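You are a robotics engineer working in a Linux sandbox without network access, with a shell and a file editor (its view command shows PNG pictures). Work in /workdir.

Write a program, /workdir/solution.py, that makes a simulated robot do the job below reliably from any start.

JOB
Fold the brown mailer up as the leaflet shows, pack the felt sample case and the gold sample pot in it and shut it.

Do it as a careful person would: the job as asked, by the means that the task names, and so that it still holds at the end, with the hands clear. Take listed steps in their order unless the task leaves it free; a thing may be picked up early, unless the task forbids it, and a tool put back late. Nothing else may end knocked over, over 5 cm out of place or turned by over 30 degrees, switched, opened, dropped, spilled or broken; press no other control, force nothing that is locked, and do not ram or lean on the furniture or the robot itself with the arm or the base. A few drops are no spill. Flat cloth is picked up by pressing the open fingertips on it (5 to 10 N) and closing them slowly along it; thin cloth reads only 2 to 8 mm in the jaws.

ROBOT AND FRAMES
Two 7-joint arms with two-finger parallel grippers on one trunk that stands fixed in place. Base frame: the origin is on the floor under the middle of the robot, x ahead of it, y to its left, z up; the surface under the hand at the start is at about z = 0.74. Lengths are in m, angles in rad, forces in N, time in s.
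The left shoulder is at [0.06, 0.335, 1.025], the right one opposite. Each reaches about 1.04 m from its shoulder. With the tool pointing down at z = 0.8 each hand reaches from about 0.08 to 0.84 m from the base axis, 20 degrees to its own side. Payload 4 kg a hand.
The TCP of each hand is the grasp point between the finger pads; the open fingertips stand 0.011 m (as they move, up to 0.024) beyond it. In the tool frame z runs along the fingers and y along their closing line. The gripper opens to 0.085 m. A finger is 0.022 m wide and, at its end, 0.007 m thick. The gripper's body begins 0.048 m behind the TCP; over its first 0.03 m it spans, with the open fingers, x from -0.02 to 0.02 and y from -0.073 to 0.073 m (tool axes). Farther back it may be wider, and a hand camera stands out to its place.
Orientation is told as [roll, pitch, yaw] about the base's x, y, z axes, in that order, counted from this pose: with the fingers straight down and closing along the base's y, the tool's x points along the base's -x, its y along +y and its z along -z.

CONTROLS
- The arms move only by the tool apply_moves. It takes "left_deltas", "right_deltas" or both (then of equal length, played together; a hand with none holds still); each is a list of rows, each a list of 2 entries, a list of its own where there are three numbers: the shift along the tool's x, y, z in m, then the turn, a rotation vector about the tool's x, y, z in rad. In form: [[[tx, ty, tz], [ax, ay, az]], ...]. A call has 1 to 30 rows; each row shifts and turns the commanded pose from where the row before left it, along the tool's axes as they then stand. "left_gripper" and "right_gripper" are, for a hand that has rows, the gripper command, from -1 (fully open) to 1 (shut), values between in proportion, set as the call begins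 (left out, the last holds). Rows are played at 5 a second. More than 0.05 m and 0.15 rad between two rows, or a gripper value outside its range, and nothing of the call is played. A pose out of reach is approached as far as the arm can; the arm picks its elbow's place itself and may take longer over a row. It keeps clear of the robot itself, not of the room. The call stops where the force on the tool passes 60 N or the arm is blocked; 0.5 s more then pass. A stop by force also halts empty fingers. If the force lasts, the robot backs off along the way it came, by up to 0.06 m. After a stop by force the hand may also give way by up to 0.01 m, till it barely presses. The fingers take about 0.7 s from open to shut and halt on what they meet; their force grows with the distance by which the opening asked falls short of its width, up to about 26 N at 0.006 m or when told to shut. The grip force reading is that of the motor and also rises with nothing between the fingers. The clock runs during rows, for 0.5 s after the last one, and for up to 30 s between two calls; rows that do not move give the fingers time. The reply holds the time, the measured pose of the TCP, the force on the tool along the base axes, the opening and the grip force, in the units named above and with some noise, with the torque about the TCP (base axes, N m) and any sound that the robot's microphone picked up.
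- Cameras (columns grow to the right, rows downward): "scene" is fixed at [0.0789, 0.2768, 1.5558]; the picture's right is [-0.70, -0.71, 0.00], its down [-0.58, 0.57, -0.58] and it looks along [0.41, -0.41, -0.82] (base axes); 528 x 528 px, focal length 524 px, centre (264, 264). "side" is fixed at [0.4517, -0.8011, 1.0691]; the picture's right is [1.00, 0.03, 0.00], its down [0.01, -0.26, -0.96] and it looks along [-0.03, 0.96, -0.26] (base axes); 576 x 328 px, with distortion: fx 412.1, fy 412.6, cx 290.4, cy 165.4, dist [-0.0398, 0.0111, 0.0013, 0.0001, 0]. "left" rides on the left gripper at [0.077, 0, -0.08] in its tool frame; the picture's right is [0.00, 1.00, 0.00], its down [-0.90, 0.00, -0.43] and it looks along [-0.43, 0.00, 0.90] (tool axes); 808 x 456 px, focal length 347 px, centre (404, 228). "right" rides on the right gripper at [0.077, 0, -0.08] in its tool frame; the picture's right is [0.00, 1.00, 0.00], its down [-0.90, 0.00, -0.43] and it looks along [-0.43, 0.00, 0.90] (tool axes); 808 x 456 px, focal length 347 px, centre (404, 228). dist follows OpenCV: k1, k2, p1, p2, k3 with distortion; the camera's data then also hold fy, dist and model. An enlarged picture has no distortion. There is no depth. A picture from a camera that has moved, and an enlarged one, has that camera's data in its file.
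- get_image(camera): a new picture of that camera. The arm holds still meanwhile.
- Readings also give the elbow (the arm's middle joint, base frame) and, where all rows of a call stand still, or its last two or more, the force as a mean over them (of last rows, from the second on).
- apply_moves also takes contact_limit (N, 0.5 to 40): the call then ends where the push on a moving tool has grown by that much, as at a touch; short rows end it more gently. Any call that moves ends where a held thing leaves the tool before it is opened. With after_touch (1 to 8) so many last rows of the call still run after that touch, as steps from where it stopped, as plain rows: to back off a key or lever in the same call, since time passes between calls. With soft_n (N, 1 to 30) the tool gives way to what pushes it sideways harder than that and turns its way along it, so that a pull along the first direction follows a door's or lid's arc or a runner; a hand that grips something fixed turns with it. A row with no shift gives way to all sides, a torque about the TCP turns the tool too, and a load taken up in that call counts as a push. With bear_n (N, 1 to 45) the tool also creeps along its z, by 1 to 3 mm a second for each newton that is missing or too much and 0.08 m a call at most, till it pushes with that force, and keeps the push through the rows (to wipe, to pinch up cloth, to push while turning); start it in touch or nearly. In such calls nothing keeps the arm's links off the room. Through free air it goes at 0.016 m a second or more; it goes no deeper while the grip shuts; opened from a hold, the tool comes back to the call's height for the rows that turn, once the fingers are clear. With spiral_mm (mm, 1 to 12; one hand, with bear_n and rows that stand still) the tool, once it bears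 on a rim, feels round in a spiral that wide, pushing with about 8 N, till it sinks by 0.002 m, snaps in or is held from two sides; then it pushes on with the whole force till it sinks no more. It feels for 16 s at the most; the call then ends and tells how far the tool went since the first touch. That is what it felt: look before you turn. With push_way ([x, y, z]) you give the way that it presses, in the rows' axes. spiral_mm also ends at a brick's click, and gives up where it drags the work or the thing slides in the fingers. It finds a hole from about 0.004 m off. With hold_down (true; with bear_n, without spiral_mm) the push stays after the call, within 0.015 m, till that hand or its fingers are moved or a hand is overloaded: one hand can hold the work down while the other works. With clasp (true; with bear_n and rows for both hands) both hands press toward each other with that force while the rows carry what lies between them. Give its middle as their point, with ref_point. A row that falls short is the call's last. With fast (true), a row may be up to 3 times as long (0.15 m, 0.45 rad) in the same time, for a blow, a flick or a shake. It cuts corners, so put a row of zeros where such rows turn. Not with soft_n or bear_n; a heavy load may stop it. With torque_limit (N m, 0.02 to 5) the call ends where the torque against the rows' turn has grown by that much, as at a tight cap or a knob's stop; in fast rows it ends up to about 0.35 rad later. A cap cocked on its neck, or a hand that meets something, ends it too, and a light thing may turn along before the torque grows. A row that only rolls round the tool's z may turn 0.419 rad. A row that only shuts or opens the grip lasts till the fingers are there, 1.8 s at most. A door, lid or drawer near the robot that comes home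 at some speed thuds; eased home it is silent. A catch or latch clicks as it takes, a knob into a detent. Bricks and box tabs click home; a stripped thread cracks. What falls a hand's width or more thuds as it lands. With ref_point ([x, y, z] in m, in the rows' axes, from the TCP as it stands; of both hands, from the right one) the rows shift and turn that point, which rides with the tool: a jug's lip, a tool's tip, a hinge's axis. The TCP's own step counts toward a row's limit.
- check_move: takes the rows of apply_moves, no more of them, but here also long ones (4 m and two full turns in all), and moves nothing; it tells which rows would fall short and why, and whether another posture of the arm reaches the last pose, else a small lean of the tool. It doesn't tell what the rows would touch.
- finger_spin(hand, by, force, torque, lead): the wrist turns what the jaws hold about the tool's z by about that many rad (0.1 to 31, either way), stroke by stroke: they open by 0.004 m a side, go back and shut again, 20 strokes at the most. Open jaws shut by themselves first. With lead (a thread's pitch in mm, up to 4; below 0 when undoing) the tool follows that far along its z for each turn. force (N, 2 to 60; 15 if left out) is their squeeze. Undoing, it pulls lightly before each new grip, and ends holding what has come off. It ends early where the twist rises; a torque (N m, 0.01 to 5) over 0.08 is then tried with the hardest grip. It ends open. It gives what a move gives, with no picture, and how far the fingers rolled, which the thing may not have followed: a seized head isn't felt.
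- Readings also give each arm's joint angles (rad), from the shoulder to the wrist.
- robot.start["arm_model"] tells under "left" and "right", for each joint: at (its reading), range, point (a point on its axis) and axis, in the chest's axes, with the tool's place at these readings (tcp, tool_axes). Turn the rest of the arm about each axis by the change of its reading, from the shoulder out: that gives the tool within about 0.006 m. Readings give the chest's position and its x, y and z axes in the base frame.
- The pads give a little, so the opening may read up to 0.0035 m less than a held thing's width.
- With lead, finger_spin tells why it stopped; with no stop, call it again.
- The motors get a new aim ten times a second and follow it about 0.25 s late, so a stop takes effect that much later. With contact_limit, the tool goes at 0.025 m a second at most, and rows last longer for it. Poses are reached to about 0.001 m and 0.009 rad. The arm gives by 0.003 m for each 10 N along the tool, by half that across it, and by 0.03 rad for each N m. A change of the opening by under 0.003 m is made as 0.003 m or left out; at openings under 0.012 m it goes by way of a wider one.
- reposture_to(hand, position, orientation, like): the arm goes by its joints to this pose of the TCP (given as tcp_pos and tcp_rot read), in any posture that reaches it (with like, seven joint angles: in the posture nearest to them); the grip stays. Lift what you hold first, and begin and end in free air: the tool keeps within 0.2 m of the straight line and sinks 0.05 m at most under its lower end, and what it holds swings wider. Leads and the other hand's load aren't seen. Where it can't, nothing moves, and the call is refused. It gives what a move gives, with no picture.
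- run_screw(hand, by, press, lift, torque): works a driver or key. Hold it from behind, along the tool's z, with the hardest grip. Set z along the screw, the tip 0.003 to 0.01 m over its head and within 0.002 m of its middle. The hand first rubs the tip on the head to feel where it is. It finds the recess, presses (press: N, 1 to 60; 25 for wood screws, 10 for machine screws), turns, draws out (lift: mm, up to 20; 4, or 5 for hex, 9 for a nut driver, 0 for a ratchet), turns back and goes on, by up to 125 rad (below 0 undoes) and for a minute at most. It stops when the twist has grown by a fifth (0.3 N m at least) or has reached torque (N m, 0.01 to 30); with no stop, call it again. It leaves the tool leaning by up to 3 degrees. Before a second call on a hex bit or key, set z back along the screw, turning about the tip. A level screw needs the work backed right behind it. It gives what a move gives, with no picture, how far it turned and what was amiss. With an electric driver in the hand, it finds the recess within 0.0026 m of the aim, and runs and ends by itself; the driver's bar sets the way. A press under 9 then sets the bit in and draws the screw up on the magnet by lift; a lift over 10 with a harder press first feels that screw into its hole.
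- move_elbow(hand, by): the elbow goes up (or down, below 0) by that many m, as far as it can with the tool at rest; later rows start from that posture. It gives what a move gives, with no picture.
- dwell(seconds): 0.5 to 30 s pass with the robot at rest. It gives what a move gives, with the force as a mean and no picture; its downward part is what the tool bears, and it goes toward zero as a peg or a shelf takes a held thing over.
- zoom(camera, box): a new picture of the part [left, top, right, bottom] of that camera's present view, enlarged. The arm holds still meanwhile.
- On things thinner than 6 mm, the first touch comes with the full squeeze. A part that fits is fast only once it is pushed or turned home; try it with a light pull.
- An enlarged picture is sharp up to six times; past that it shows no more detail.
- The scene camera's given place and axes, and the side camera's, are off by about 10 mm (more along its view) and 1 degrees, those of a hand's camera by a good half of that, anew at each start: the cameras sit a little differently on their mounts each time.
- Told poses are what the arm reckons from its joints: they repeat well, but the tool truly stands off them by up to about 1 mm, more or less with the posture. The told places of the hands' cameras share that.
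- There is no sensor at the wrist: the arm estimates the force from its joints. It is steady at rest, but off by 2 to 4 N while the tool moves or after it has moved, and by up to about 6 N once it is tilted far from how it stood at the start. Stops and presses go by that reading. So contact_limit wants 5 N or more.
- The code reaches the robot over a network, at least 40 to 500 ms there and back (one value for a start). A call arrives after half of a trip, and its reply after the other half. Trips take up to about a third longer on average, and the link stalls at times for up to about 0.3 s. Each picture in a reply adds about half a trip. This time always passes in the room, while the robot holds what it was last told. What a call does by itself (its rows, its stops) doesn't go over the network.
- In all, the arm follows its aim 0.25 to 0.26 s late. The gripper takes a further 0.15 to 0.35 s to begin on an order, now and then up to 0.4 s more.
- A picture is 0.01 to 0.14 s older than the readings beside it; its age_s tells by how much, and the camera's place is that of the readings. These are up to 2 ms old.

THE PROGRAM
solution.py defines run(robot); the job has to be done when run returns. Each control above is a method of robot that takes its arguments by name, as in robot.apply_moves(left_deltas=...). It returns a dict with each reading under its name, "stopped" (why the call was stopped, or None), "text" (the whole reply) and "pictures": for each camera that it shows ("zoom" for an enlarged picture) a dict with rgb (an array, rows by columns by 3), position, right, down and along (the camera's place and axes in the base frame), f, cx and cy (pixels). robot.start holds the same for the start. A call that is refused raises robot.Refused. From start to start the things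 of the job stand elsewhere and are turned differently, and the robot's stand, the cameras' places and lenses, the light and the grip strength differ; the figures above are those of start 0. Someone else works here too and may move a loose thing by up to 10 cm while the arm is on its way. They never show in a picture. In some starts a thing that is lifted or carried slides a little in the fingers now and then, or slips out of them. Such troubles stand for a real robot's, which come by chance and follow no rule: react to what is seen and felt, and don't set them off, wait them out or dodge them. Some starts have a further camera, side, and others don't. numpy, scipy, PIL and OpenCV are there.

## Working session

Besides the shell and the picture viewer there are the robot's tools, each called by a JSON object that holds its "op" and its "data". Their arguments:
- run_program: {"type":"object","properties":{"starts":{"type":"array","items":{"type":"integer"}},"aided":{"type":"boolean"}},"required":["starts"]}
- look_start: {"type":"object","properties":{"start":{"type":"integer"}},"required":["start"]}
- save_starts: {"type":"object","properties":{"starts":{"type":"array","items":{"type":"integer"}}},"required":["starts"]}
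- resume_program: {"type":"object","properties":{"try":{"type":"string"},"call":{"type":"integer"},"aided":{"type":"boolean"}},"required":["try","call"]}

Start 0 reads:
time: 0.0
left_tcp_pos: [0.5196, 0.1595, 1.0008]
left_tcp_rot: [0.002, -0.002, 0.002]
left_ft_force: [0.0, 0.0, 0.0]
left_wrist_torque: [0.0, 0.0, 0.0]
left_gripper_width: 0.0851
left_finger_force: 0.1
left_joint angles: [-0.07, 0.569, -0.726, 1.377, 0.379, 1.335, 2.477]
left_elbow: [0.282, 0.3529, 1.381]
right_tcp_pos: [0.4359, -0.3245, 1.0511]
right_tcp_rot: [0.0, 0.0, 0.0]
right_ft_force: [0.0, 0.0, 0.0]
right_wrist_torque: [0.0, 0.0, 0.0]
right_gripper_width: 0.0851
right_finger_force: 0.0
right_joint angles: [-0.916, 0.661, -1.62, 1.627, 0.66, 1.557, 2.414]
right_elbow: [0.2049, -0.538, 1.361]
chest position: [0.0, -0.0001, 1.0248]
chest axes: [[1.0, 0.0004, 0.0], [-0.0004, 1.0, 0.0], [0.0, 0.0, 1.0]]
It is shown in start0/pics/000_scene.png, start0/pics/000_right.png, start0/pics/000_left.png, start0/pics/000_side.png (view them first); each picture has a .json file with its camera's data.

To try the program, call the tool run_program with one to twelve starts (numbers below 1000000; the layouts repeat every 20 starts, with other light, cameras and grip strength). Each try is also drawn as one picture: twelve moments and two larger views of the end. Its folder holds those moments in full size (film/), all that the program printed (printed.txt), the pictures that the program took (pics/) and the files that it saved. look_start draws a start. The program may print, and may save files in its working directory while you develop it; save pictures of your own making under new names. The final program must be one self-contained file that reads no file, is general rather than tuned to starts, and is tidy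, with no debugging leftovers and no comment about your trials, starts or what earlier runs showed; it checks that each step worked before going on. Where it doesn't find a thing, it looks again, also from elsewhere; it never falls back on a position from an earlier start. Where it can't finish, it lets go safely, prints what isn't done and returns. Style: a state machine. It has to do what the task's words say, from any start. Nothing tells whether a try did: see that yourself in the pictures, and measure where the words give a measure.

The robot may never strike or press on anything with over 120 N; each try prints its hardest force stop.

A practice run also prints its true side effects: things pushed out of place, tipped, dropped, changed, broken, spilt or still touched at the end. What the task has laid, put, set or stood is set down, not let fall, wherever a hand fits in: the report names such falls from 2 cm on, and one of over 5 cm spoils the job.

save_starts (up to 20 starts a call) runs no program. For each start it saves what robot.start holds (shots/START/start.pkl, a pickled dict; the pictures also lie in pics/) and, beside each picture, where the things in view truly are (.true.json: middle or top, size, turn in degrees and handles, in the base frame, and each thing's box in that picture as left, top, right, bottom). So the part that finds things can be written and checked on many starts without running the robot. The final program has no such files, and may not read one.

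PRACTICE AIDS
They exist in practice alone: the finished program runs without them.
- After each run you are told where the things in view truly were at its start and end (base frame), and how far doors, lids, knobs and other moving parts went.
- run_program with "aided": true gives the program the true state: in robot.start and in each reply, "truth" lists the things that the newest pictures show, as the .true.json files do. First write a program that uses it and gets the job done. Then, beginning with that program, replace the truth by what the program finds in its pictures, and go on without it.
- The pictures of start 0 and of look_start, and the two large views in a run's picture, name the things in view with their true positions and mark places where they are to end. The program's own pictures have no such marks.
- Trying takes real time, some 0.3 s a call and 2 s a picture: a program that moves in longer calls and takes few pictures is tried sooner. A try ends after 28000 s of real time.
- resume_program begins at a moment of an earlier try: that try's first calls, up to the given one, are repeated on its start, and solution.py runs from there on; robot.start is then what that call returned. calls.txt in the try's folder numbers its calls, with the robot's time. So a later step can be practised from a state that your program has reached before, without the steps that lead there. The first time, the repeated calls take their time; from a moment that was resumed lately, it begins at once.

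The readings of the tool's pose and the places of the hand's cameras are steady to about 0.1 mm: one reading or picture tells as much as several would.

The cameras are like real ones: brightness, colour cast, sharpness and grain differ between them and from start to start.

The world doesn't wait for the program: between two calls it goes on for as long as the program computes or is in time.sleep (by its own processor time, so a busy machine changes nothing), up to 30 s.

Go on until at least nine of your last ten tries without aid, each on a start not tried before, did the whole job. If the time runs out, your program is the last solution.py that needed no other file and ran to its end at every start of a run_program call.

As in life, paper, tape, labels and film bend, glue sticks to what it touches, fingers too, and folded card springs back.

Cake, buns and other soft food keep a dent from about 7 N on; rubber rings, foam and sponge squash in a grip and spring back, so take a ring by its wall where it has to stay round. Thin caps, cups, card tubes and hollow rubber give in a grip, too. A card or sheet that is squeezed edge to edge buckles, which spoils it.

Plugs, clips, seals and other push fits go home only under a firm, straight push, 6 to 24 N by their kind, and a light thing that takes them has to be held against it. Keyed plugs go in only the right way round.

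```bash
cd /workdir; ls -laR . | head -50; for f in start0/pics/*.json; do echo $f; cat $f; echo; done; nproc; free -g; python3 -V
```

```text
.:
total 16
drwxr-xr-x  4 agent agent 4096 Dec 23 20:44 .
drwxr-xr-x 22 root  root  4096 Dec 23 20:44 ..
drwxr-xr-x  2 agent agent 4096 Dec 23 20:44 pics
drwxr-xr-x  3 agent agent 4096 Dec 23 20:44 start0

./pics:
total 8
drwxr-xr-x 2 agent agent 4096 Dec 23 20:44 .
drwxr-xr-x 4 agent agent 4096 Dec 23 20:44 ..

./start0:
total 12
drwxr-xr-x 3 agent agent 4096 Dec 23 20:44 .
drwxr-xr-x 4 agent agent 4096 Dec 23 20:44 ..
drwxr-xr-x 2 agent agent 4096 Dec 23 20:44 pics

./start0/pics:
total 1584
drwxr-xr-x 2 agent agent   4096 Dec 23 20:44 .
drwxr-xr-x 3 agent agent   4096 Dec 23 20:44 ..
-rw-r--r-- 1 agent agent    195 Jan  1  1970 000_left.json
-rw-r--r-- 1 agent agent 438582 Jan  1  1970 000_left.png
-rw-r--r-- 1 agent agent    197 Jan  1  1970 000_right.json
-rw-r--r-- 1 agent agent 489192 Jan  1  1970 000_right.png
-rw-r--r-- 1 agent agent    198 Jan  1  1970 000_scene.json
-rw-r--r-- 1 agent agent 383862 Jan  1  1970 000_scene.png
-rw-r--r-- 1 agent agent    273 Jan  1  1970 000_side.json
-rw-r--r-- 1 agent agent 277180 Jan  1  1970 000_side.png
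start0/pics/000_left.json
{"position": [0.4426, 0.1594, 1.0807], "right": [-0.0018, 1.0, -0.0014], "down": [0.902, 0.0023, 0.4317], "along": [0.4317, -0.0004, -0.902], "f": 347.3, "cx": 404.0, "cy": 228.0, "age_s": 0.029}
start0/pics/000_right.json
{"position": [0.3585, -0.3244, 1.1301], "right": [-0.001, 1.0, -0.0018], "down": [0.9025, 0.0017, 0.4308], "along": [0.4308, -0.0012, -0.9025], "f": 347.3, "cx": 404.0, "cy": 228.0, "age_s": 0.026}
start0/pics/000_scene.json
{"position": [0.0789, 0.2768, 1.5558], "right": [-0.7008, -0.7133, 0.0], "down": [-0.5815, 0.5714, -0.5791], "along": [0.4131, -0.4059, -0.8153], "f": 524.1, "cx": 264.0, "cy": 264.0, "age_s": 0.11}
start0/pics/000_side.json
{"position": [0.4517, -0.8011, 1.0691], "right": [0.9996, 0.028, 0.0], "down": [0.0074, -0.263, -0.9648], "along": [-0.027, 0.9644, -0.2631], "f": 412.1, "cx": 290.4, "cy": 165.4, "fy": 412.6, "dist": [-0.0398, 0.0111, 0.0013, 0.0001, 0], "model": "radial", "age_s": 0.101}
2
               total        used        free      shared  buff/cache   available
Mem:               3           0           3           0           0           3
Swap:              0           0           0
Python 3.13.15
```

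View /workdir/start0/pics/000_scene.png

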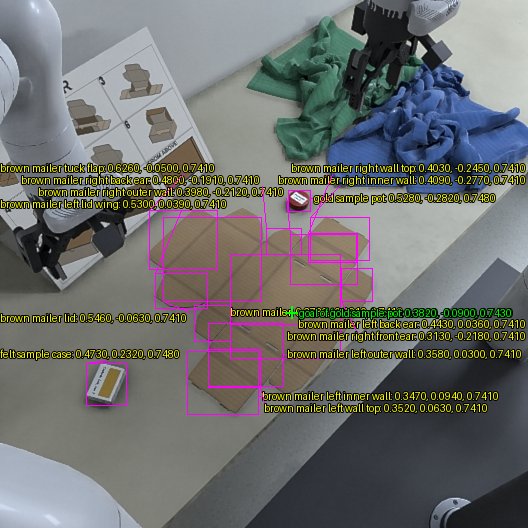

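View /workdir/start0/pics/000_right.png

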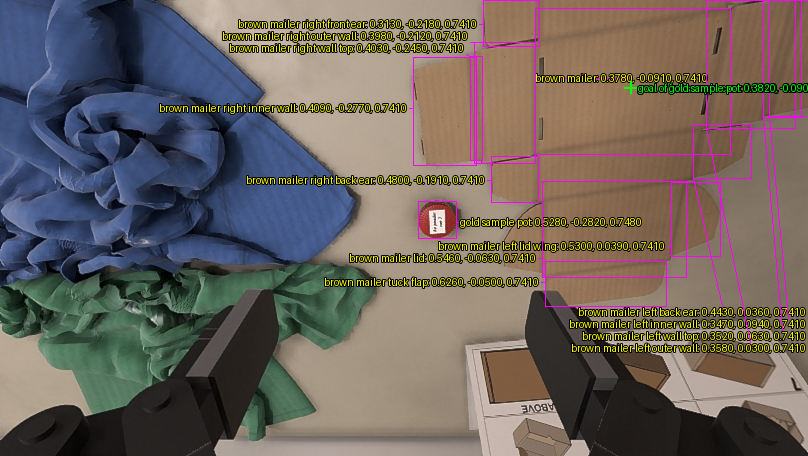

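View /workdir/start0/pics/000_left.png

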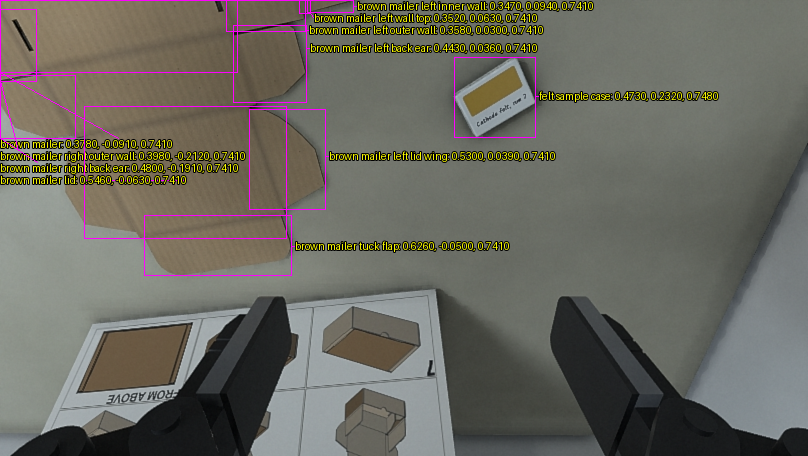

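View /workdir/start0/pics/000_side.png

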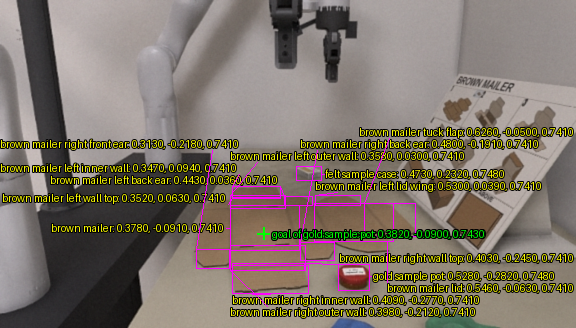

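{"op": "save_starts", "data": {"starts": [0,1,2,3,4,5,6,7,8,9,10,11,12,13,14,15,16,17,18,19]}}

```text
shots/0: start.pkl, pics/000_scene.true.json, pics/000_right.true.json, pics/000_left.true.json, pics/000_side.true.json
shots/1: start.pkl, pics/000_scene.true.json, pics/000_right.true.json, pics/000_left.true.json, pics/000_side.true.json
shots/2: start.pkl, pics/000_scene.true.json, pics/000_right.true.json, pics/000_left.true.json, pics/000_side.true.json
shots/3: start.pkl, pics/000_scene.true.json, pics/000_right.true.json, pics/000_left.true.json, pics/000_side.true.json
shots/4: start.pkl, pics/000_scene.true.json, pics/000_right.true.json, pics/000_left.true.json, pics/000_side.true.json
shots/5: start.pkl, pics/000_scene.true.json, pics/000_right.true.json, pics/000_left.true.json, pics/000_side.true.json
shots/6: start.pkl, pics/000_scene.true.json, pics/000_right.true.json, pics/000_left.true.json, pics/000_side.true.json
shots/7: start.pkl, pics/000_scene.true.json, pics/000_right.true.json, pics/000_left.true.json, pics/000_side.true.json
shots/8: start.pkl, pics/000_scene.true.json, pics/000_right.true.json, pics/000_left.true.json, pics/000_side.true.json
shots/9: start.pkl, pics/000_scene.true.json, pics/000_right.true.json, pics/000_left.true.json, pics/000_side.true.json
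shots/10: start.pkl, pics/000_scene.true.json, pics/000_right.true.json, pics/000_left.true.json, pics/000_side.true.json
shots/11: start.pkl, pics/000_scene.true.json, pics/000_right.true.json, pics/000_left.true.json, pics/000_side.true.json
shots/12: start.pkl, pics/000_scene.true.json, pics/000_right.true.json, pics/000_left.true.json, pics/000_side.true.json
shots/13: start.pkl, pics/000_scene.true.json, pics/000_right.true.json, pics/000_left.true.json, pics/000_side.true.json
shots/14: start.pkl, pics/000_scene.true.json, pics/000_right.true.json, pics/000_left.true.json, pics/000_side.true.json
shots/15: start.pkl, pics/000_scene.true.json, pics/000_right.true.json, pics/000_left.true.json, pics/000_side.true.json
shots/16: start.pkl, pics/000_scene.true.json, pics/000_right.true.json, pics/000_left.true.json, pics/000_side.true.json
shots/17: start.pkl, pics/000_scene.true.json, pics/000_right.true.json, pics/000_left.true.json, pics/000_side.true.json
shots/18: start.pkl, pics/000_scene.true.json, pics/000_right.true.json, pics/000_left.true.json, pics/000_side.true.json
shots/19: start.pkl, pics/000_scene.true.json, pics/000_right.true.json, pics/000_left.true.json, pics/000_side.true.json
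```

```bash
cd /workdir; ls -R shots/0; cat shots/0/pics/000_scene.true.json; echo; python3 -c "
import pickle
s=pickle.load(open('shots/0/start.pkl','rb'))
for k,v in s.items():
    if k=='pictures':
        for c,p in v.items(): print(c,{a:(b.shape if a=='rgb' else b) for a,b in p.items()})
    else: print(k,v)
"; pip list 2>/dev/null
```

```text
shots/0:
pics
start.pkl

shots/0/pics:
000_left.json
000_left.png
000_left.true.json
000_right.json
000_right.png
000_right.true.json
000_scene.json
000_scene.png
000_scene.true.json
000_side.json
000_side.png
000_side.true.json
{"time_s": 0.0, "things": [{"name": "brown mailer", "centre": [0.378, -0.091, 0.741], "size": [0.186, 0.113, 0.003], "yaw": -81.0, "tilt": 0, "foot_top_z": [0.74, 0.743], "box": [230, 254, 340, 358]}, {"name": "felt sample case", "centre": [0.473, 0.232, 0.748], "size": [0.058, 0.042, 0.017], "yaw": 121.0, "tilt": 0, "foot_top_z": [0.74, 0.757], "box": [86, 363, 126, 405]}, {"name": "brown mailer inside", "top": [0.382, -0.09, 0.743], "size": [0.142, 0.086], "yaw": -81.0}, {"name": "gold sample pot", "centre": [0.528, -0.282, 0.748], "size": [0.044, 0.044, 0.017], "yaw": -175.0, "tilt": 0, "foot_top_z": [0.74, 0.757], "box": [288, 190, 310, 211]}, {"name": "brown mailer left lid wing", "centre": [0.53, 0.039, 0.741], "handles": [[0.538, 0.061, 0.741]], "moves": "turns", "axis": [0.99, 0.16, 0.0], "pivot": [0.531, 0.017, 0.741], "now": 0.0, "shut_open": [90.0, 0.0], "box": [155, 273, 207, 308]}, {"name": "brown mailer left back ear", "centre": [0.443, 0.036, 0.741], "handles": [[0.436, 0.055, 0.741]], "moves": "turns", "axis": [0.99, 0.16, 0.0], "pivot": [0.449, 0.012, 0.741], "now": 0.0, "shut_open": [90.0, 0.0], "box": [194, 305, 230, 341]}, {"name": "brown mailer right inner wall", "centre": [0.409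, -0.277, 0.741], "handles": [[0.412, -0.298, 0.741]], "moves": "turns", "axis": [-0.99, -0.16, 0.0], "pivot": [0.404, -0.248, 0.741], "now": 0.0, "shut_open": [90.0, 0.0], "box": [310, 217, 369, 260]}, {"name": "brown mailer left inner wall", "centre": [0.347, 0.094, 0.741], "handles": [[0.344, 0.115, 0.741]], "moves": "turns", "axis": [0.99, 0.16, 0.0], "pivot": [0.352, 0.066, 0.741], "now": 0.0, "shut_open": [90.0, 0.0], "box": [187, 351, 258, 414]}, {"name": "brown mailer right wall top", "centre": [0.403, -0.245, 0.741], "moves": "turns", "axis": [-0.99, -0.16, 0.0], "pivot": [0.403, -0.241, 0.741], "now": 0.0, "shut_open": [90.0, 0.0], "box": [308, 233, 356, 262]}, {"name": "brown mailer left wall top", "centre": [0.352, 0.063, 0.741], "moves": "turns", "axis": [0.99, 0.16, 0.0], "pivot": [0.353, 0.059, 0.741], "now": 0.0, "shut_open": [90.0, 0.0], "box": [208, 349, 260, 387]}, {"name": "brown mailer left outer wall", "centre": [0.358, 0.03, 0.741], "moves": "turns", "axis": [0.99, 0.16, 0.0], "pivot": [0.363, 0.001, 0.741], "now": -0.0, "shut_open": [90.0, 0.0], "box": [208, 323, 283, 386]}, {"name": "brown mailer right outer wall", "centre": [0.398, -0.212, 0.741], "moves": "turns", "axis": [-0.99, -0.16, 0.0], "pivot": [0.393, -0.183, 0.741], "now": -0.0, "shut_open": [90.0, 0.0], "box": [290, 234, 357, 284]}, {"name": "brown mailer right back ear", "centre": [0.48, -0.191, 0.741], "handles": [[0.48, -0.211, 0.741]], "moves": "turns", "axis": [-0.99, -0.16, 0.0], "pivot": [0.478, -0.166, 0.741], "now": 0.0, "shut_open": [90.0, 0.0], "box": [266, 228, 301, 254]}, {"name": "brown mailer lid", "centre": [0.546, -0.063, 0.741], "moves": "turns", "axis": [0.16, -0.99, 0.0], "pivot": [0.492, -0.072, 0.741], "now": -0.0, "shut_open": [90.0, 0.0], "box": [163, 217, 261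, 301]}, {"name": "brown mailer tuck flap", "centre": [0.626, -0.05, 0.741], "handles": [[0.644, -0.047, 0.741]], "moves": "turns", "axis": [0.16, -0.99, 0.0], "pivot": [0.6, -0.054, 0.741], "now": -0.0, "shut_open": [90.0, 0.0], "box": [149, 210, 217, 269]}, {"name": "brown mailer right front ear", "centre": [0.313, -0.218, 0.741], "handles": [[0.32, -0.237, 0.741]], "moves": "turns", "axis": [-0.99, -0.16, 0.0], "pivot": [0.307, -0.194, 0.741], "now": -0.0, "shut_open": [90.0, 0.0], "box": [341, 268, 372, 301]}]}
stopped None
text time: 0.0
left_tcp_pos: [0.5196, 0.1595, 1.0008]
left_tcp_rot: [0.002, -0.002, 0.002]
left_ft_force: [0.0, 0.0, 0.0]
left_wrist_torque: [0.0, 0.0, 0.0]
left_gripper_width: 0.0851
left_finger_force: 0.1
left_joint angles: [-0.07, 0.569, -0.726, 1.377, 0.379, 1.335, 2.477]
left_elbow: [0.282, 0.3529, 1.381]
right_tcp_pos: [0.4359, -0.3245, 1.0511]
right_tcp_rot: [0.0, 0.0, 0.0]
right_ft_force: [0.0, 0.0, 0.0]
right_wrist_torque: [0.0, 0.0, 0.0]
right_gripper_width: 0.0851
right_finger_force: 0.0
right_joint angles: [-0.916, 0.661, -1.62, 1.627, 0.66, 1.557, 2.414]
right_elbow: [0.2049, -0.538, 1.361]
chest position: [0.0, -0.0001, 1.0248]
chest axes: [[1.0, 0.0004, 0.0], [-0.0004, 1.0, 0.0], [0.0, 0.0, 1.0]]
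time 0.0
left_tcp_pos [0.5196, 0.1595, 1.0008]
left_tcp_rot [0.002, -0.002, 0.002]
left_ft_force [0.0, 0.0, 0.0]
left_wrist_torque [0.0, 0.0, 0.0]
left_gripper_width 0.0851
left_finger_force 0.1
left_joint angles [-0.07, 0.569, -0.726, 1.377, 0.379, 1.335, 2.477]
left_elbow [0.282, 0.3529, 1.381]
right_tcp_pos [0.4359, -0.3245, 1.0511]
right_tcp_rot [0.0, 0.0, 0.0]
right_ft_force [0.0, 0.0, 0.0]
right_wrist_torque [0.0, 0.0, 0.0]
right_gripper_width 0.0851
right_finger_force 0.0
right_joint angles [-0.916, 0.661, -1.62, 1.627, 0.66, 1.557, 2.414]
right_elbow [0.2049, -0.538, 1.361]
chest position [0.0, -0.0001, 1.0248]
chest axes [[1.0, 0.0004, 0.0], [-0.0004, 1.0, 0.0], [0.0, 0.0, 1.0]]
scene {'position': array([0.0789, 0.2768, 1.5558]), 'right': array([-0.7008, -0.7133,  0.    ]), 'down': array([-0.5815,  0.5714, -0.5791]), 'along': array([ 0.4131, -0.4059, -0.8153]), 'f': 524.1, 'cx': 264.0, 'cy': 264.0, 'age_s': 0.11, 'rgb': (528, 528, 3)}
right {'position': array([ 0.3585, -0.3244,  1.1301]), 'right': array([-0.001 ,  1.    , -0.0018]), 'down': array([0.9025, 0.0017, 0.4308]), 'along': array([ 0.4308, -0.0012, -0.9025]), 'f': 347.3, 'cx': 404.0, 'cy': 228.0, 'age_s': 0.026, 'rgb': (456, 808, 3)}
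left {'position': array([0.4426, 0.1594, 1.0807]), 'right': array([-0.0018,  1.    , -0.0014]), 'down': array([0.902 , 0.0023, 0.4317]), 'along': array([ 4.317e-01, -4.000e-04, -9.020e-01]), 'f': 347.3, 'cx': 404.0, 'cy': 228.0, 'age_s': 0.029, 'rgb': (456, 808, 3)}
side {'position': array([ 0.4517, -0.8011,  1.0691]), 'right': array([0.9996, 0.028 , 0.    ]), 'down': array([ 0.0074, -0.263 , -0.9648]), 'along': array([-0.027 ,  0.9644, -0.2631]), 'f': 412.1, 'cx': 290.4, 'cy': 165.4, 'fy': 412.6, 'dist': array([-0.0398,  0.0111,  0.0013,  0.0001,  0.    ]), 'model': 'radial', 'age_s': 0.101, 'rgb': (328, 576, 3)}
arm_model {'left': {'at': [-0.06999, 0.56933, -0.72588, 1.37689, 0.37839, 1.335, 2.4761], 'range': [[-3.05433, 3.05433], [-2.19911, 2.19911], [-3.05433, 3.05433], [0.03491, 2.53073], [-3.05433, 3.05433], [-2.04204, 2.04204], [-3.05433, 3.05433]], 'point': [[0.06, 0.33, -0.1284], [0.0596, 0.3354, 0.0], [0.1723, 0.3496, 0.1772], [0.2822, 0.3526, 0.3567], [0.4386, 0.2226, 0.3103], [0.5196, 0.159, 0.2856], [0.5197, 0.159, 0.1181]], 'axis': [[0.0, 0.0, -1.0], [-0.0699, 0.9976, 0.0], [0.5378, 0.0377, 0.8422], [0.5055, 0.7851, -0.3579], [0.7657, -0.5994, -0.2333], [0.6166, 0.7872, 0.0014], [0.0011, 0.0009, -1.0]], 'slides': [False, False, False, False, False, False, False], 'tcp': [0.5199, 0.1592, -0.0239], 'tool_axes': [[-1.0, -0.001, -0.0011], [-0.001, 1.0, 0.0009], [0.0011, 0.0009, -1.0]]}, 'right': {'at': [-0.91595, 0.66061, -1.62036, 1.62717, 0.65991, 1.55648, 2.41327], 'range': [[-3.05433, 3.05433], [-2.19911, 2.19911], [-3.05433, 3.05433], [0.03491, 2.53073], [-3.05433, 3.05433], [-2.04204, 2.04204], [-3.05433, 3.05433]], 'point': [[0.06, -0.33, -0.1284], [0.0557, -0.3333, 0.0], [0.1293, -0.4395, 0.1661], [0.2046, -0.5381, 0.3361], [0.3568, -0.3956, 0.3371], [0.4357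, -0.3249, 0.3356], [0.4356, -0.3248, 0.1681]], 'axis': [[0.0, 0.0, 1.0], [0.7931, 0.6091, 0.0], [-0.3737, 0.4867, -0.7896], [-0.5196, 0.5953, 0.6129], [-0.746, -0.6658, 0.0142], [-0.6658, 0.7461, -0.0001], [-0.0002, 0.0, 1.0]], 'slides': [False, False, False, False, False, False, False], 'tcp': [0.4357, -0.3248, 0.0261], 'tool_axes': [[-1.0, -0.0003, -0.0002], [-0.0003, 1.0, 0.0], [0.0002, 0.0, -1.0]]}}
```

```bash
cd /workdir; python3 -c "
import json,glob,pickle
for s in range(20):
    th={}
    for f in glob.glob(f'shots/{s}/pics/*.true.json'):
        for t in json.load(open(f))['things']: th[t['name']]=t
    st=pickle.load(open(f'shots/{s}/start.pkl','rb'))
    print('==',s,list(st['pictures']),st['left_tcp_pos'],st['right_tcp_pos'],st['chest position'],st['pictures']['scene']['position'])
    for n,t in th.items():
        if 'size' in t: print('  ',n,t.get('centre',t.get('top')),t['size'],t['yaw'])
"
python3 -c "
from PIL import Image
W=Image.new('RGB',(528*4,528*3))
for s in range(12):
    W.paste(Image.open(f'shots/{s}/pics/000_scene.png'),((s%4)*528,(s//4)*528))
W.save('m0.png')
W=Image.new('RGB',(528*4,528*2))
for s in range(12,20):
    W.paste(Image.open(f'shots/{s}/pics/000_scene.png'),((s%4)*528,((s-12)//4)*528))
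W.save('m1.png')
"; python3 -c "import mujoco" ; python3 -c "import cv2,scipy,numpy;print(cv2.__version__,scipy.__version__,numpy.__version__)"; python3 -c "import matplotlib"
```

```text
== 0 ['scene', 'right', 'left', 'side'] [0.5196, 0.1595, 1.0008] [0.4359, -0.3245, 1.0511] [0.0, -0.0001, 1.0248] [0.0789 0.2768 1.5558]
   brown mailer [0.378, -0.091, 0.741] [0.186, 0.113, 0.003] -81.0
   felt sample case [0.473, 0.232, 0.748] [0.058, 0.042, 0.017] 121.0
   brown mailer inside [0.382, -0.09, 0.743] [0.142, 0.086] -81.0
   gold sample pot [0.528, -0.282, 0.748] [0.044, 0.044, 0.017] -175.0
== 1 ['scene', 'right', 'left', 'side'] [0.4944, 0.2259, 1.0656] [0.4928, -0.2294, 0.9902] [-0.0001, -0.0, 1.0246] [ 0.0845 -0.2942  1.5156]
   brown mailer [0.432, 0.022, 0.741] [0.186, 0.113, 0.003] -53.0
   felt sample case [0.64, 0.287, 0.748] [0.058, 0.042, 0.017] 163.0
   brown mailer inside [0.435, 0.024, 0.743] [0.142, 0.086] -53.0
   gold sample pot [0.531, -0.24, 0.748] [0.044, 0.044, 0.017] -29.0
== 2 ['scene', 'right', 'left', 'side'] [0.4164, 0.1958, 1.0742] [0.5294, -0.1224, 1.0259] [-0.0001, 0.0, 1.0249] [ 0.432  -0.8934  1.6173]
   brown mailer [0.383, 0.05, 0.741] [0.186, 0.113, 0.003] -116.0
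   felt sample case [0.542, 0.289, 0.748] [0.058, 0.042, 0.017] 125.0
   brown mailer inside [0.387, 0.048, 0.743] [0.142, 0.086] -116.0
   gold sample pot [0.633, -0.182, 0.748] [0.044, 0.044, 0.017] 118.0
== 3 ['scene', 'right', 'left', 'side'] [0.4892, 0.2369, 1.0601] [0.5172, -0.1666, 1.0124] [0.0001, -0.0001, 1.0248] [ 0.1935 -0.9666  1.5892]
   brown mailer [0.463, 0.006, 0.741] [0.186, 0.113, 0.003] -63.0
   felt sample case [0.538, 0.293, 0.748] [0.058, 0.042, 0.017] -128.0
   brown mailer inside [0.466, 0.008, 0.743] [0.142, 0.086] -63.0
   gold sample pot [0.429, -0.277, 0.748] [0.044, 0.044, 0.017] 36.0
== 4 ['scene', 'right', 'left', 'side'] [0.4938, 0.2271, 1.0177] [0.4658, -0.2803, 1.0111] [0.0001, -0.0, 1.0248] [ 0.3613 -0.7013  1.4159]
   brown mailer [0.415, -0.025, 0.741] [0.186, 0.113, 0.003] -116.0
   felt sample case [0.686, 0.257, 0.748] [0.058, 0.042, 0.017] 133.0
   brown mailer inside [0.419, -0.026, 0.743] [0.142, 0.086] -116.0
   gold sample pot [0.534, -0.29, 0.748] [0.044, 0.044, 0.017] 17.0
== 5 ['scene', 'right', 'left', 'side'] [0.4723, 0.3298, 1.0333] [0.4564, -0.0511, 1.0041] [-0.0001, 0.0001, 1.0249] [ 0.3663 -0.6151  1.3722]
   brown mailer [0.488, 0.148, 0.741] [0.186, 0.113, 0.003] -151.0
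   felt sample case [0.475, 0.422, 0.748] [0.058, 0.042, 0.017] -62.0
   brown mailer inside [0.49, 0.144, 0.743] [0.142, 0.086] -151.0
   gold sample pot [0.529, -0.218, 0.748] [0.044, 0.044, 0.017] -106.0
== 6 ['scene', 'right', 'left', 'side'] [0.4315, 0.1589, 1.0797] [0.4524, -0.3008, 1.0491] [-0.0002, -0.0, 1.0246] [ 0.095  -0.4273  1.5638]
   brown mailer [0.371, -0.069, 0.741] [0.186, 0.113, 0.003] -55.0
   felt sample case [0.435, 0.228, 0.748] [0.058, 0.042, 0.017] -68.0
   brown mailer inside [0.374, -0.067, 0.743] [0.142, 0.086] -55.0
   gold sample pot [0.605, -0.263, 0.748] [0.044, 0.044, 0.017] -4.0
== 7 ['scene', 'right', 'left', 'side'] [0.5077, 0.1932, 0.9945] [0.4758, -0.2626, 1.0328] [0.0002, 0.0001, 1.0247] [ 0.7981 -0.5134  1.45  ]
   brown mailer [0.355, -0.041, 0.741] [0.186, 0.113, 0.003] -76.0
   felt sample case [0.427, 0.255, 0.748] [0.058, 0.042, 0.017] 10.0
   brown mailer inside [0.359, -0.04, 0.743] [0.142, 0.086] -76.0
   gold sample pot [0.643, -0.227, 0.748] [0.044, 0.044, 0.017] -121.0
== 8 ['scene', 'right', 'left', 'side'] [0.526, 0.1364, 0.9989] [0.4768, -0.261, 1.08] [0.0001, -0.0001, 1.0248] [-0.0314 -0.5331  1.4771]
   brown mailer [0.408, -0.025, 0.741] [0.186, 0.113, 0.003] -69.0
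   felt sample case [0.363, 0.251, 0.748] [0.058, 0.042, 0.017] -87.0
   brown mailer inside [0.412, -0.023, 0.743] [0.142, 0.086] -69.0
   gold sample pot [0.288, -0.275, 0.748] [0.044, 0.044, 0.017] 13.0
   mailer leaflet [0.81, 0.045, 0.873] [0.42, 0.193, 0.265] -92.0
== 9 ['scene', 'right', 'left', 'side'] [0.5054, 0.1991, 1.0087] [0.4477, -0.1034, 1.0602] [-0.0, -0.0, 1.0249] [ 0.2943 -0.6241  1.4468]
   brown mailer [0.5, 0.041, 0.741] [0.186, 0.113, 0.003] -124.0
   felt sample case [0.378, 0.26, 0.748] [0.058, 0.042, 0.017] -16.0
   brown mailer inside [0.504, 0.039, 0.743] [0.142, 0.086] -124.0
   gold sample pot [0.423, -0.209, 0.748] [0.044, 0.044, 0.017] -97.0
== 10 ['scene', 'right', 'left', 'side'] [0.5111, 0.1854, 1.0443] [0.4356, -0.1458, 1.0749] [-0.0, 0.0002, 1.0247] [ 0.3044 -0.6883  1.4271]
   brown mailer [0.403, -0.023, 0.741] [0.186, 0.113, 0.003] -57.0
   felt sample case [0.456, 0.281, 0.748] [0.058, 0.042, 0.017] -84.0
   brown mailer inside [0.407, -0.021, 0.743] [0.142, 0.086] -57.0
   gold sample pot [0.414, -0.253, 0.748] [0.044, 0.044, 0.017] -86.0
== 11 ['scene', 'right', 'left', 'side'] [0.5508, 0.3004, 0.989] [0.5043, -0.2025, 1.0049] [0.0, 0.0, 1.0246] [ 0.2245 -0.6759  1.3566]
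   brown mailer [0.409, 0.033, 0.741] [0.186, 0.113, 0.003] -64.0
   felt sample case [0.542, 0.312, 0.748] [0.058, 0.042, 0.017] -83.0
   brown mailer inside [0.412, 0.035, 0.743] [0.142, 0.086] -64.0
   gold sample pot [0.489, -0.285, 0.748] [0.044, 0.044, 0.017] 68.0
== 12 ['scene', 'right', 'left', 'side'] [0.4314, 0.1606, 1.0707] [0.4821, -0.2524, 1.0561] [0.0002, -0.0, 1.0247] [-0.4048 -0.9388  1.9699]
   brown mailer [0.422, -0.026, 0.741] [0.186, 0.113, 0.003] -71.0
   felt sample case [0.457, 0.21, 0.748] [0.058, 0.042, 0.017] -44.0
   brown mailer inside [0.426, -0.025, 0.743] [0.142, 0.086] -71.0
   gold sample pot [0.309, -0.205, 0.748] [0.044, 0.044, 0.017] 91.0
== 13 ['scene', 'right', 'left', 'side'] [0.4742, 0.265, 1.0175] [0.4444, -0.1168, 1.0614] [0.0, -0.0, 1.0248] [ 0.2818 -0.5523  1.5322]
   brown mailer [0.432, 0.033, 0.741] [0.186, 0.113, 0.003] -78.0
   felt sample case [0.355, 0.298, 0.748] [0.058, 0.042, 0.017] -63.0
   brown mailer inside [0.436, 0.034, 0.743] [0.142, 0.086] -78.0
   gold sample pot [0.47, -0.259, 0.748] [0.044, 0.044, 0.017] -22.0
== 14 ['scene', 'right', 'left', 'side'] [0.5127, 0.1816, 0.9808] [0.4895, -0.2367, 1.0484] [0.0002, -0.0002, 1.0249] [ 0.3742 -0.7399  1.3684]
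   brown mailer [0.466, -0.018, 0.741] [0.186, 0.113, 0.003] -97.0
   felt sample case [0.491, 0.345, 0.748] [0.058, 0.042, 0.017] 49.0
   brown mailer inside [0.47, -0.018, 0.743] [0.142, 0.086] -97.0
   gold sample pot [0.426, -0.306, 0.748] [0.044, 0.044, 0.017] 153.0
== 15 ['scene', 'right', 'left', 'side'] [0.5015, 0.2096, 1.046] [0.4849, -0.2457, 1.016] [-0.0002, -0.0, 1.0247] [-0.0415  0.3983  1.5364]
   brown mailer [0.425, -0.057, 0.741] [0.186, 0.113, 0.003] 8.0
   felt sample case [0.584, 0.262, 0.748] [0.058, 0.042, 0.017] -128.0
   brown mailer inside [0.425, -0.053, 0.743] [0.142, 0.086] 8.0
   gold sample pot [0.338, -0.278, 0.748] [0.044, 0.044, 0.017] -19.0
== 16 ['scene', 'right', 'left', 'side'] [0.4414, 0.1291, 1.0427] [0.4762, -0.2623, 1.0538] [-0.0001, 0.0001, 1.0248] [-0.4422 -0.9307  1.9201]
   brown mailer [0.357, -0.049, 0.741] [0.186, 0.113, 0.003] -80.0
   felt sample case [0.481, 0.205, 0.748] [0.058, 0.042, 0.017] -21.0
   brown mailer inside [0.361, -0.048, 0.743] [0.142, 0.086] -80.0
   gold sample pot [0.504, -0.346, 0.748] [0.044, 0.044, 0.017] 149.0
== 17 ['scene', 'right', 'left', 'side'] [0.4463, 0.1074, 1.0809] [0.4898, -0.2356, 1.0269] [0.0, 0.0, 1.0249] [-0.1654 -0.7856  2.1847]
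   brown mailer [0.455, -0.051, 0.741] [0.186, 0.113, 0.003] -60.0
   felt sample case [0.433, 0.269, 0.748] [0.058, 0.042, 0.017] -105.0
   brown mailer inside [0.459, -0.049, 0.743] [0.142, 0.086] -60.0
   gold sample pot [0.542, -0.315, 0.748] [0.044, 0.044, 0.017] 82.0
== 18 ['scene', 'right', 'left', 'side'] [0.5083, 0.1923, 1.0445] [0.4279, -0.1673, 1.0709] [0.0001, -0.0001, 1.0247] [ 0.3905 -0.9956  1.6109]
   brown mailer [0.368, 0.025, 0.741] [0.186, 0.113, 0.003] -118.0
   felt sample case [0.583, 0.209, 0.748] [0.058, 0.042, 0.017] -159.0
   brown mailer inside [0.372, 0.023, 0.743] [0.142, 0.086] -118.0
   gold sample pot [0.372, -0.242, 0.748] [0.044, 0.044, 0.017] -160.0
   mailer leaflet [0.781, 0.19, 0.873] [0.42, 0.193, 0.265] -76.0
== 19 ['scene', 'right', 'left', 'side'] [0.4896, 0.3017, 1.0005] [0.526, -0.1381, 1.0191] [-0.0001, -0.0, 1.0247] [0.8416 0.5474 1.47  ]
   brown mailer [0.463, 0.068, 0.741] [0.186, 0.113, 0.003] -67.0
   felt sample case [0.516, 0.362, 0.748] [0.058, 0.042, 0.017] 41.0
   brown mailer inside [0.467, 0.069, 0.743] [0.142, 0.086] -67.0
   gold sample pot [0.634, -0.088, 0.748] [0.044, 0.044, 0.017] 35.0
4.12.0 1.16.1 2.3.5Traceback (most recent call last):
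  File "<string>", line 1, in <module>
    import matplotlib
ModuleNotFoundError: No module named 'matplotlib'
```

View /workdir/m0.png

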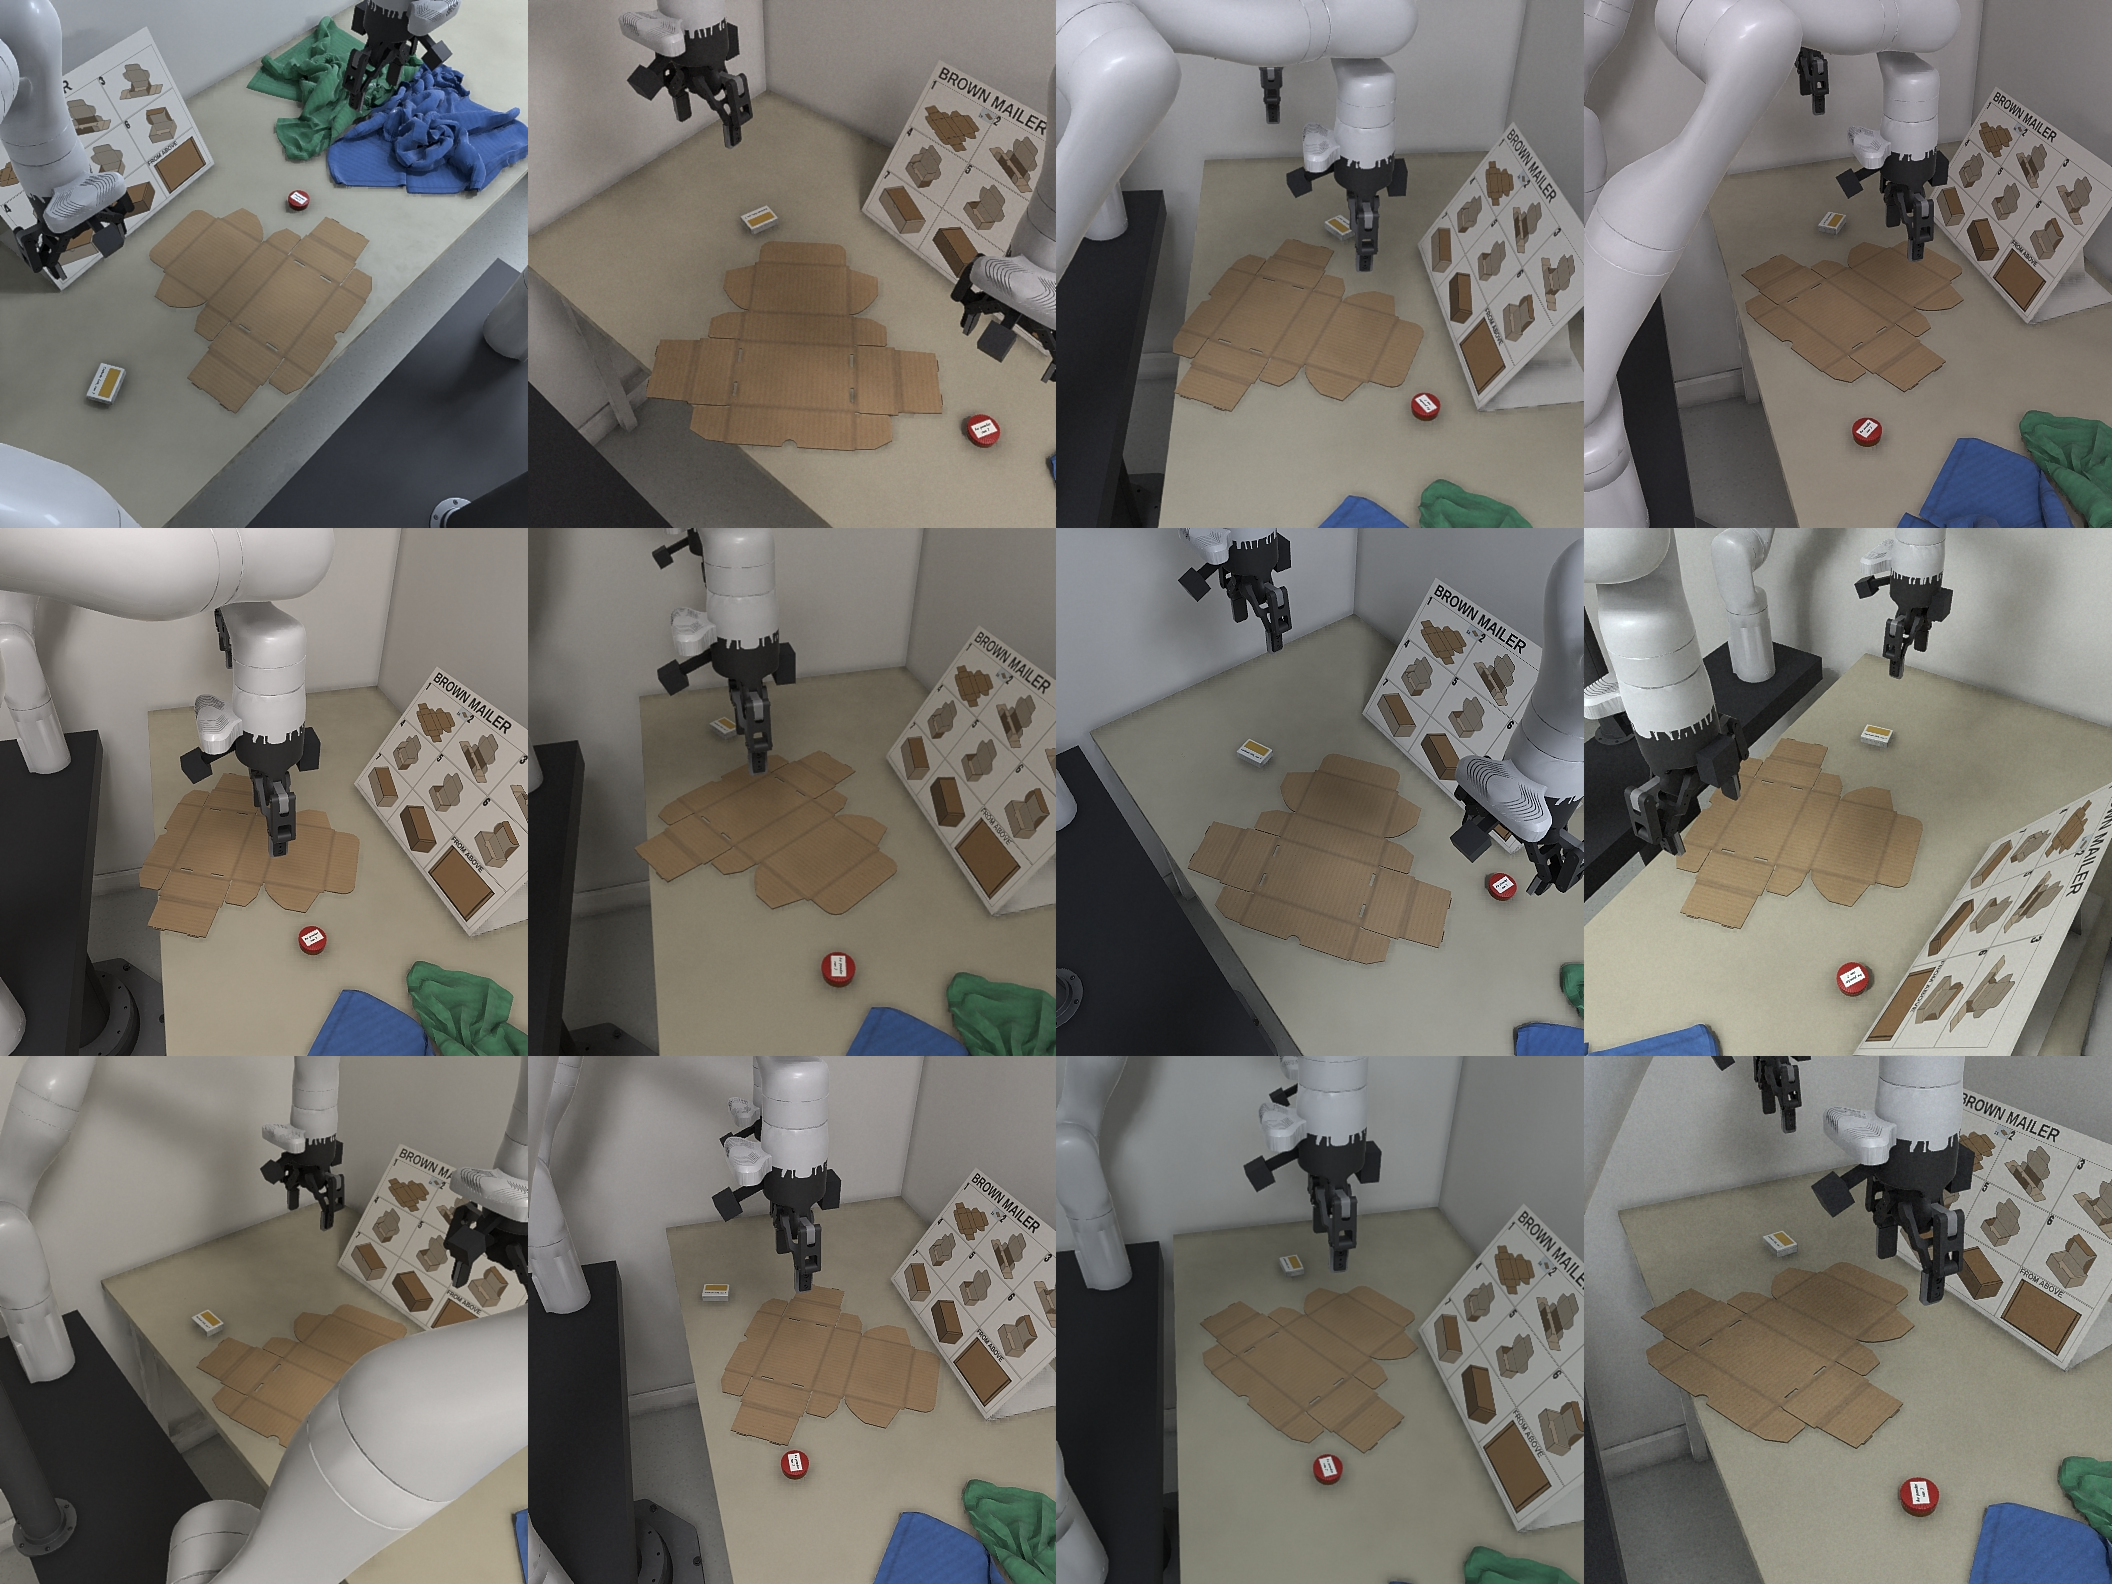

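View /workdir/m1.png

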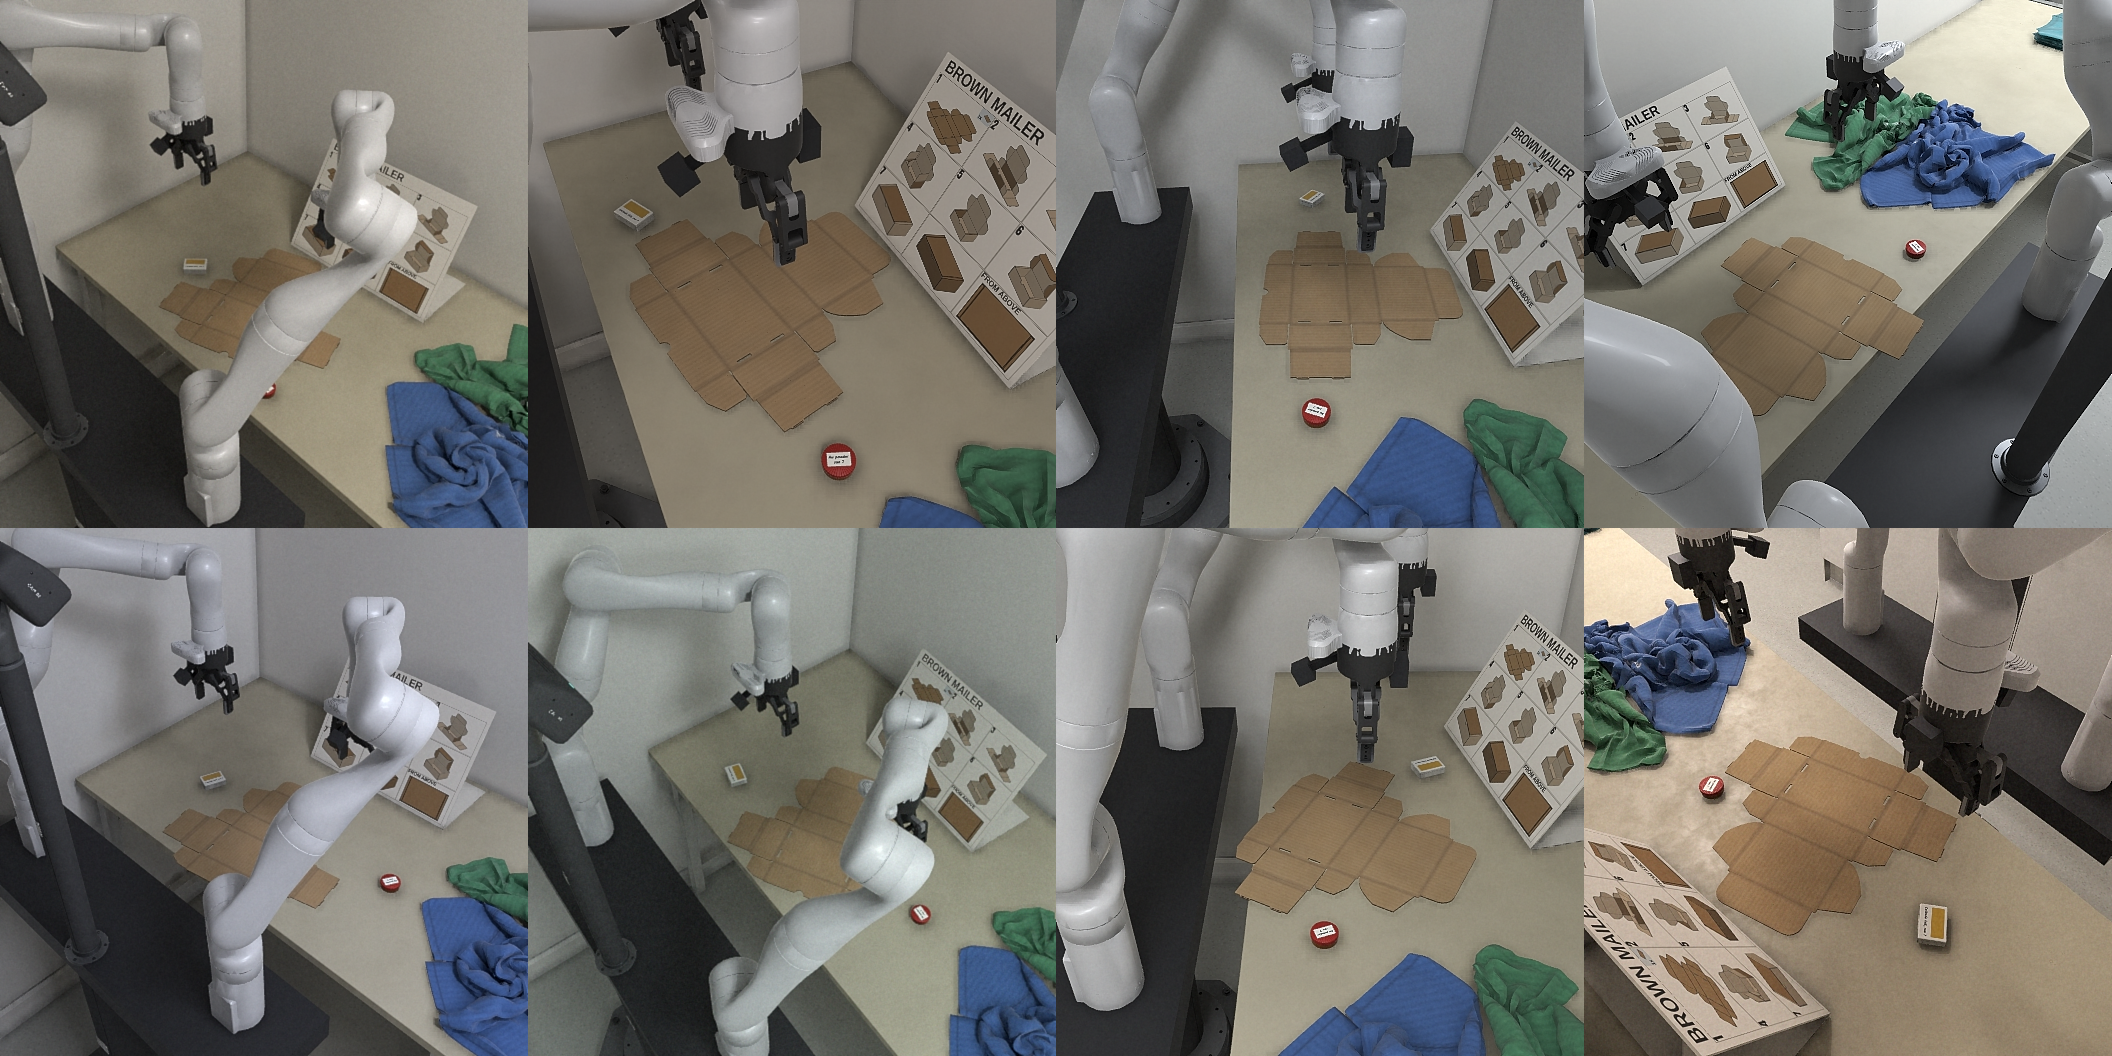

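```bash
cd /workdir; cat > solution.py <<'E'
import numpy as np
from PIL import Image
from scipy.spatial.transform import Rotation as Rot
R0=np.diag([-1.,1,-1])
def Rof(rpy): return Rot.from_euler('xyz',rpy).as_matrix()@R0
def run(robot):
    s=robot.start
    print(s.get('truth'))
    def rows(p0,Ra,p1,Rb):
        rv=Rot.from_matrix(Ra.T@Rb).as_rotvec(); d=np.array(p1)-p0
        n=int(max(np.linalg.norm(d)/0.04,np.linalg.norm(rv)/0.13))+1
        out=[];R=Ra
        for i in range(n):
            out.append([list(R.T@d/n),list(rv/n)]); R=R@Rot.from_rotvec(rv/n).as_matrix()
        return out
    r=robot.apply_moves(left_deltas=rows(np.array(s['left_tcp_pos']),Rof(s['left_tcp_rot']),[0.52,0.02,1.0],Rof([0,-0.6,0])))
    print(r['text']); print(r['pictures'].keys())
    r=robot.get_image(camera='left')
    print(r['text'])
    for b in ([200,0,620,240],[100,0,400,170],[400,0,700,170],[100,130,400,300],[400,130,700,300]):
        robot.zoom(camera='left',box=b)
    robot.zoom(camera='scene',box=[360,100,528,400])
    robot.zoom(camera='side',box=[400,50,576,280])
E
```

```text
(no output)
```

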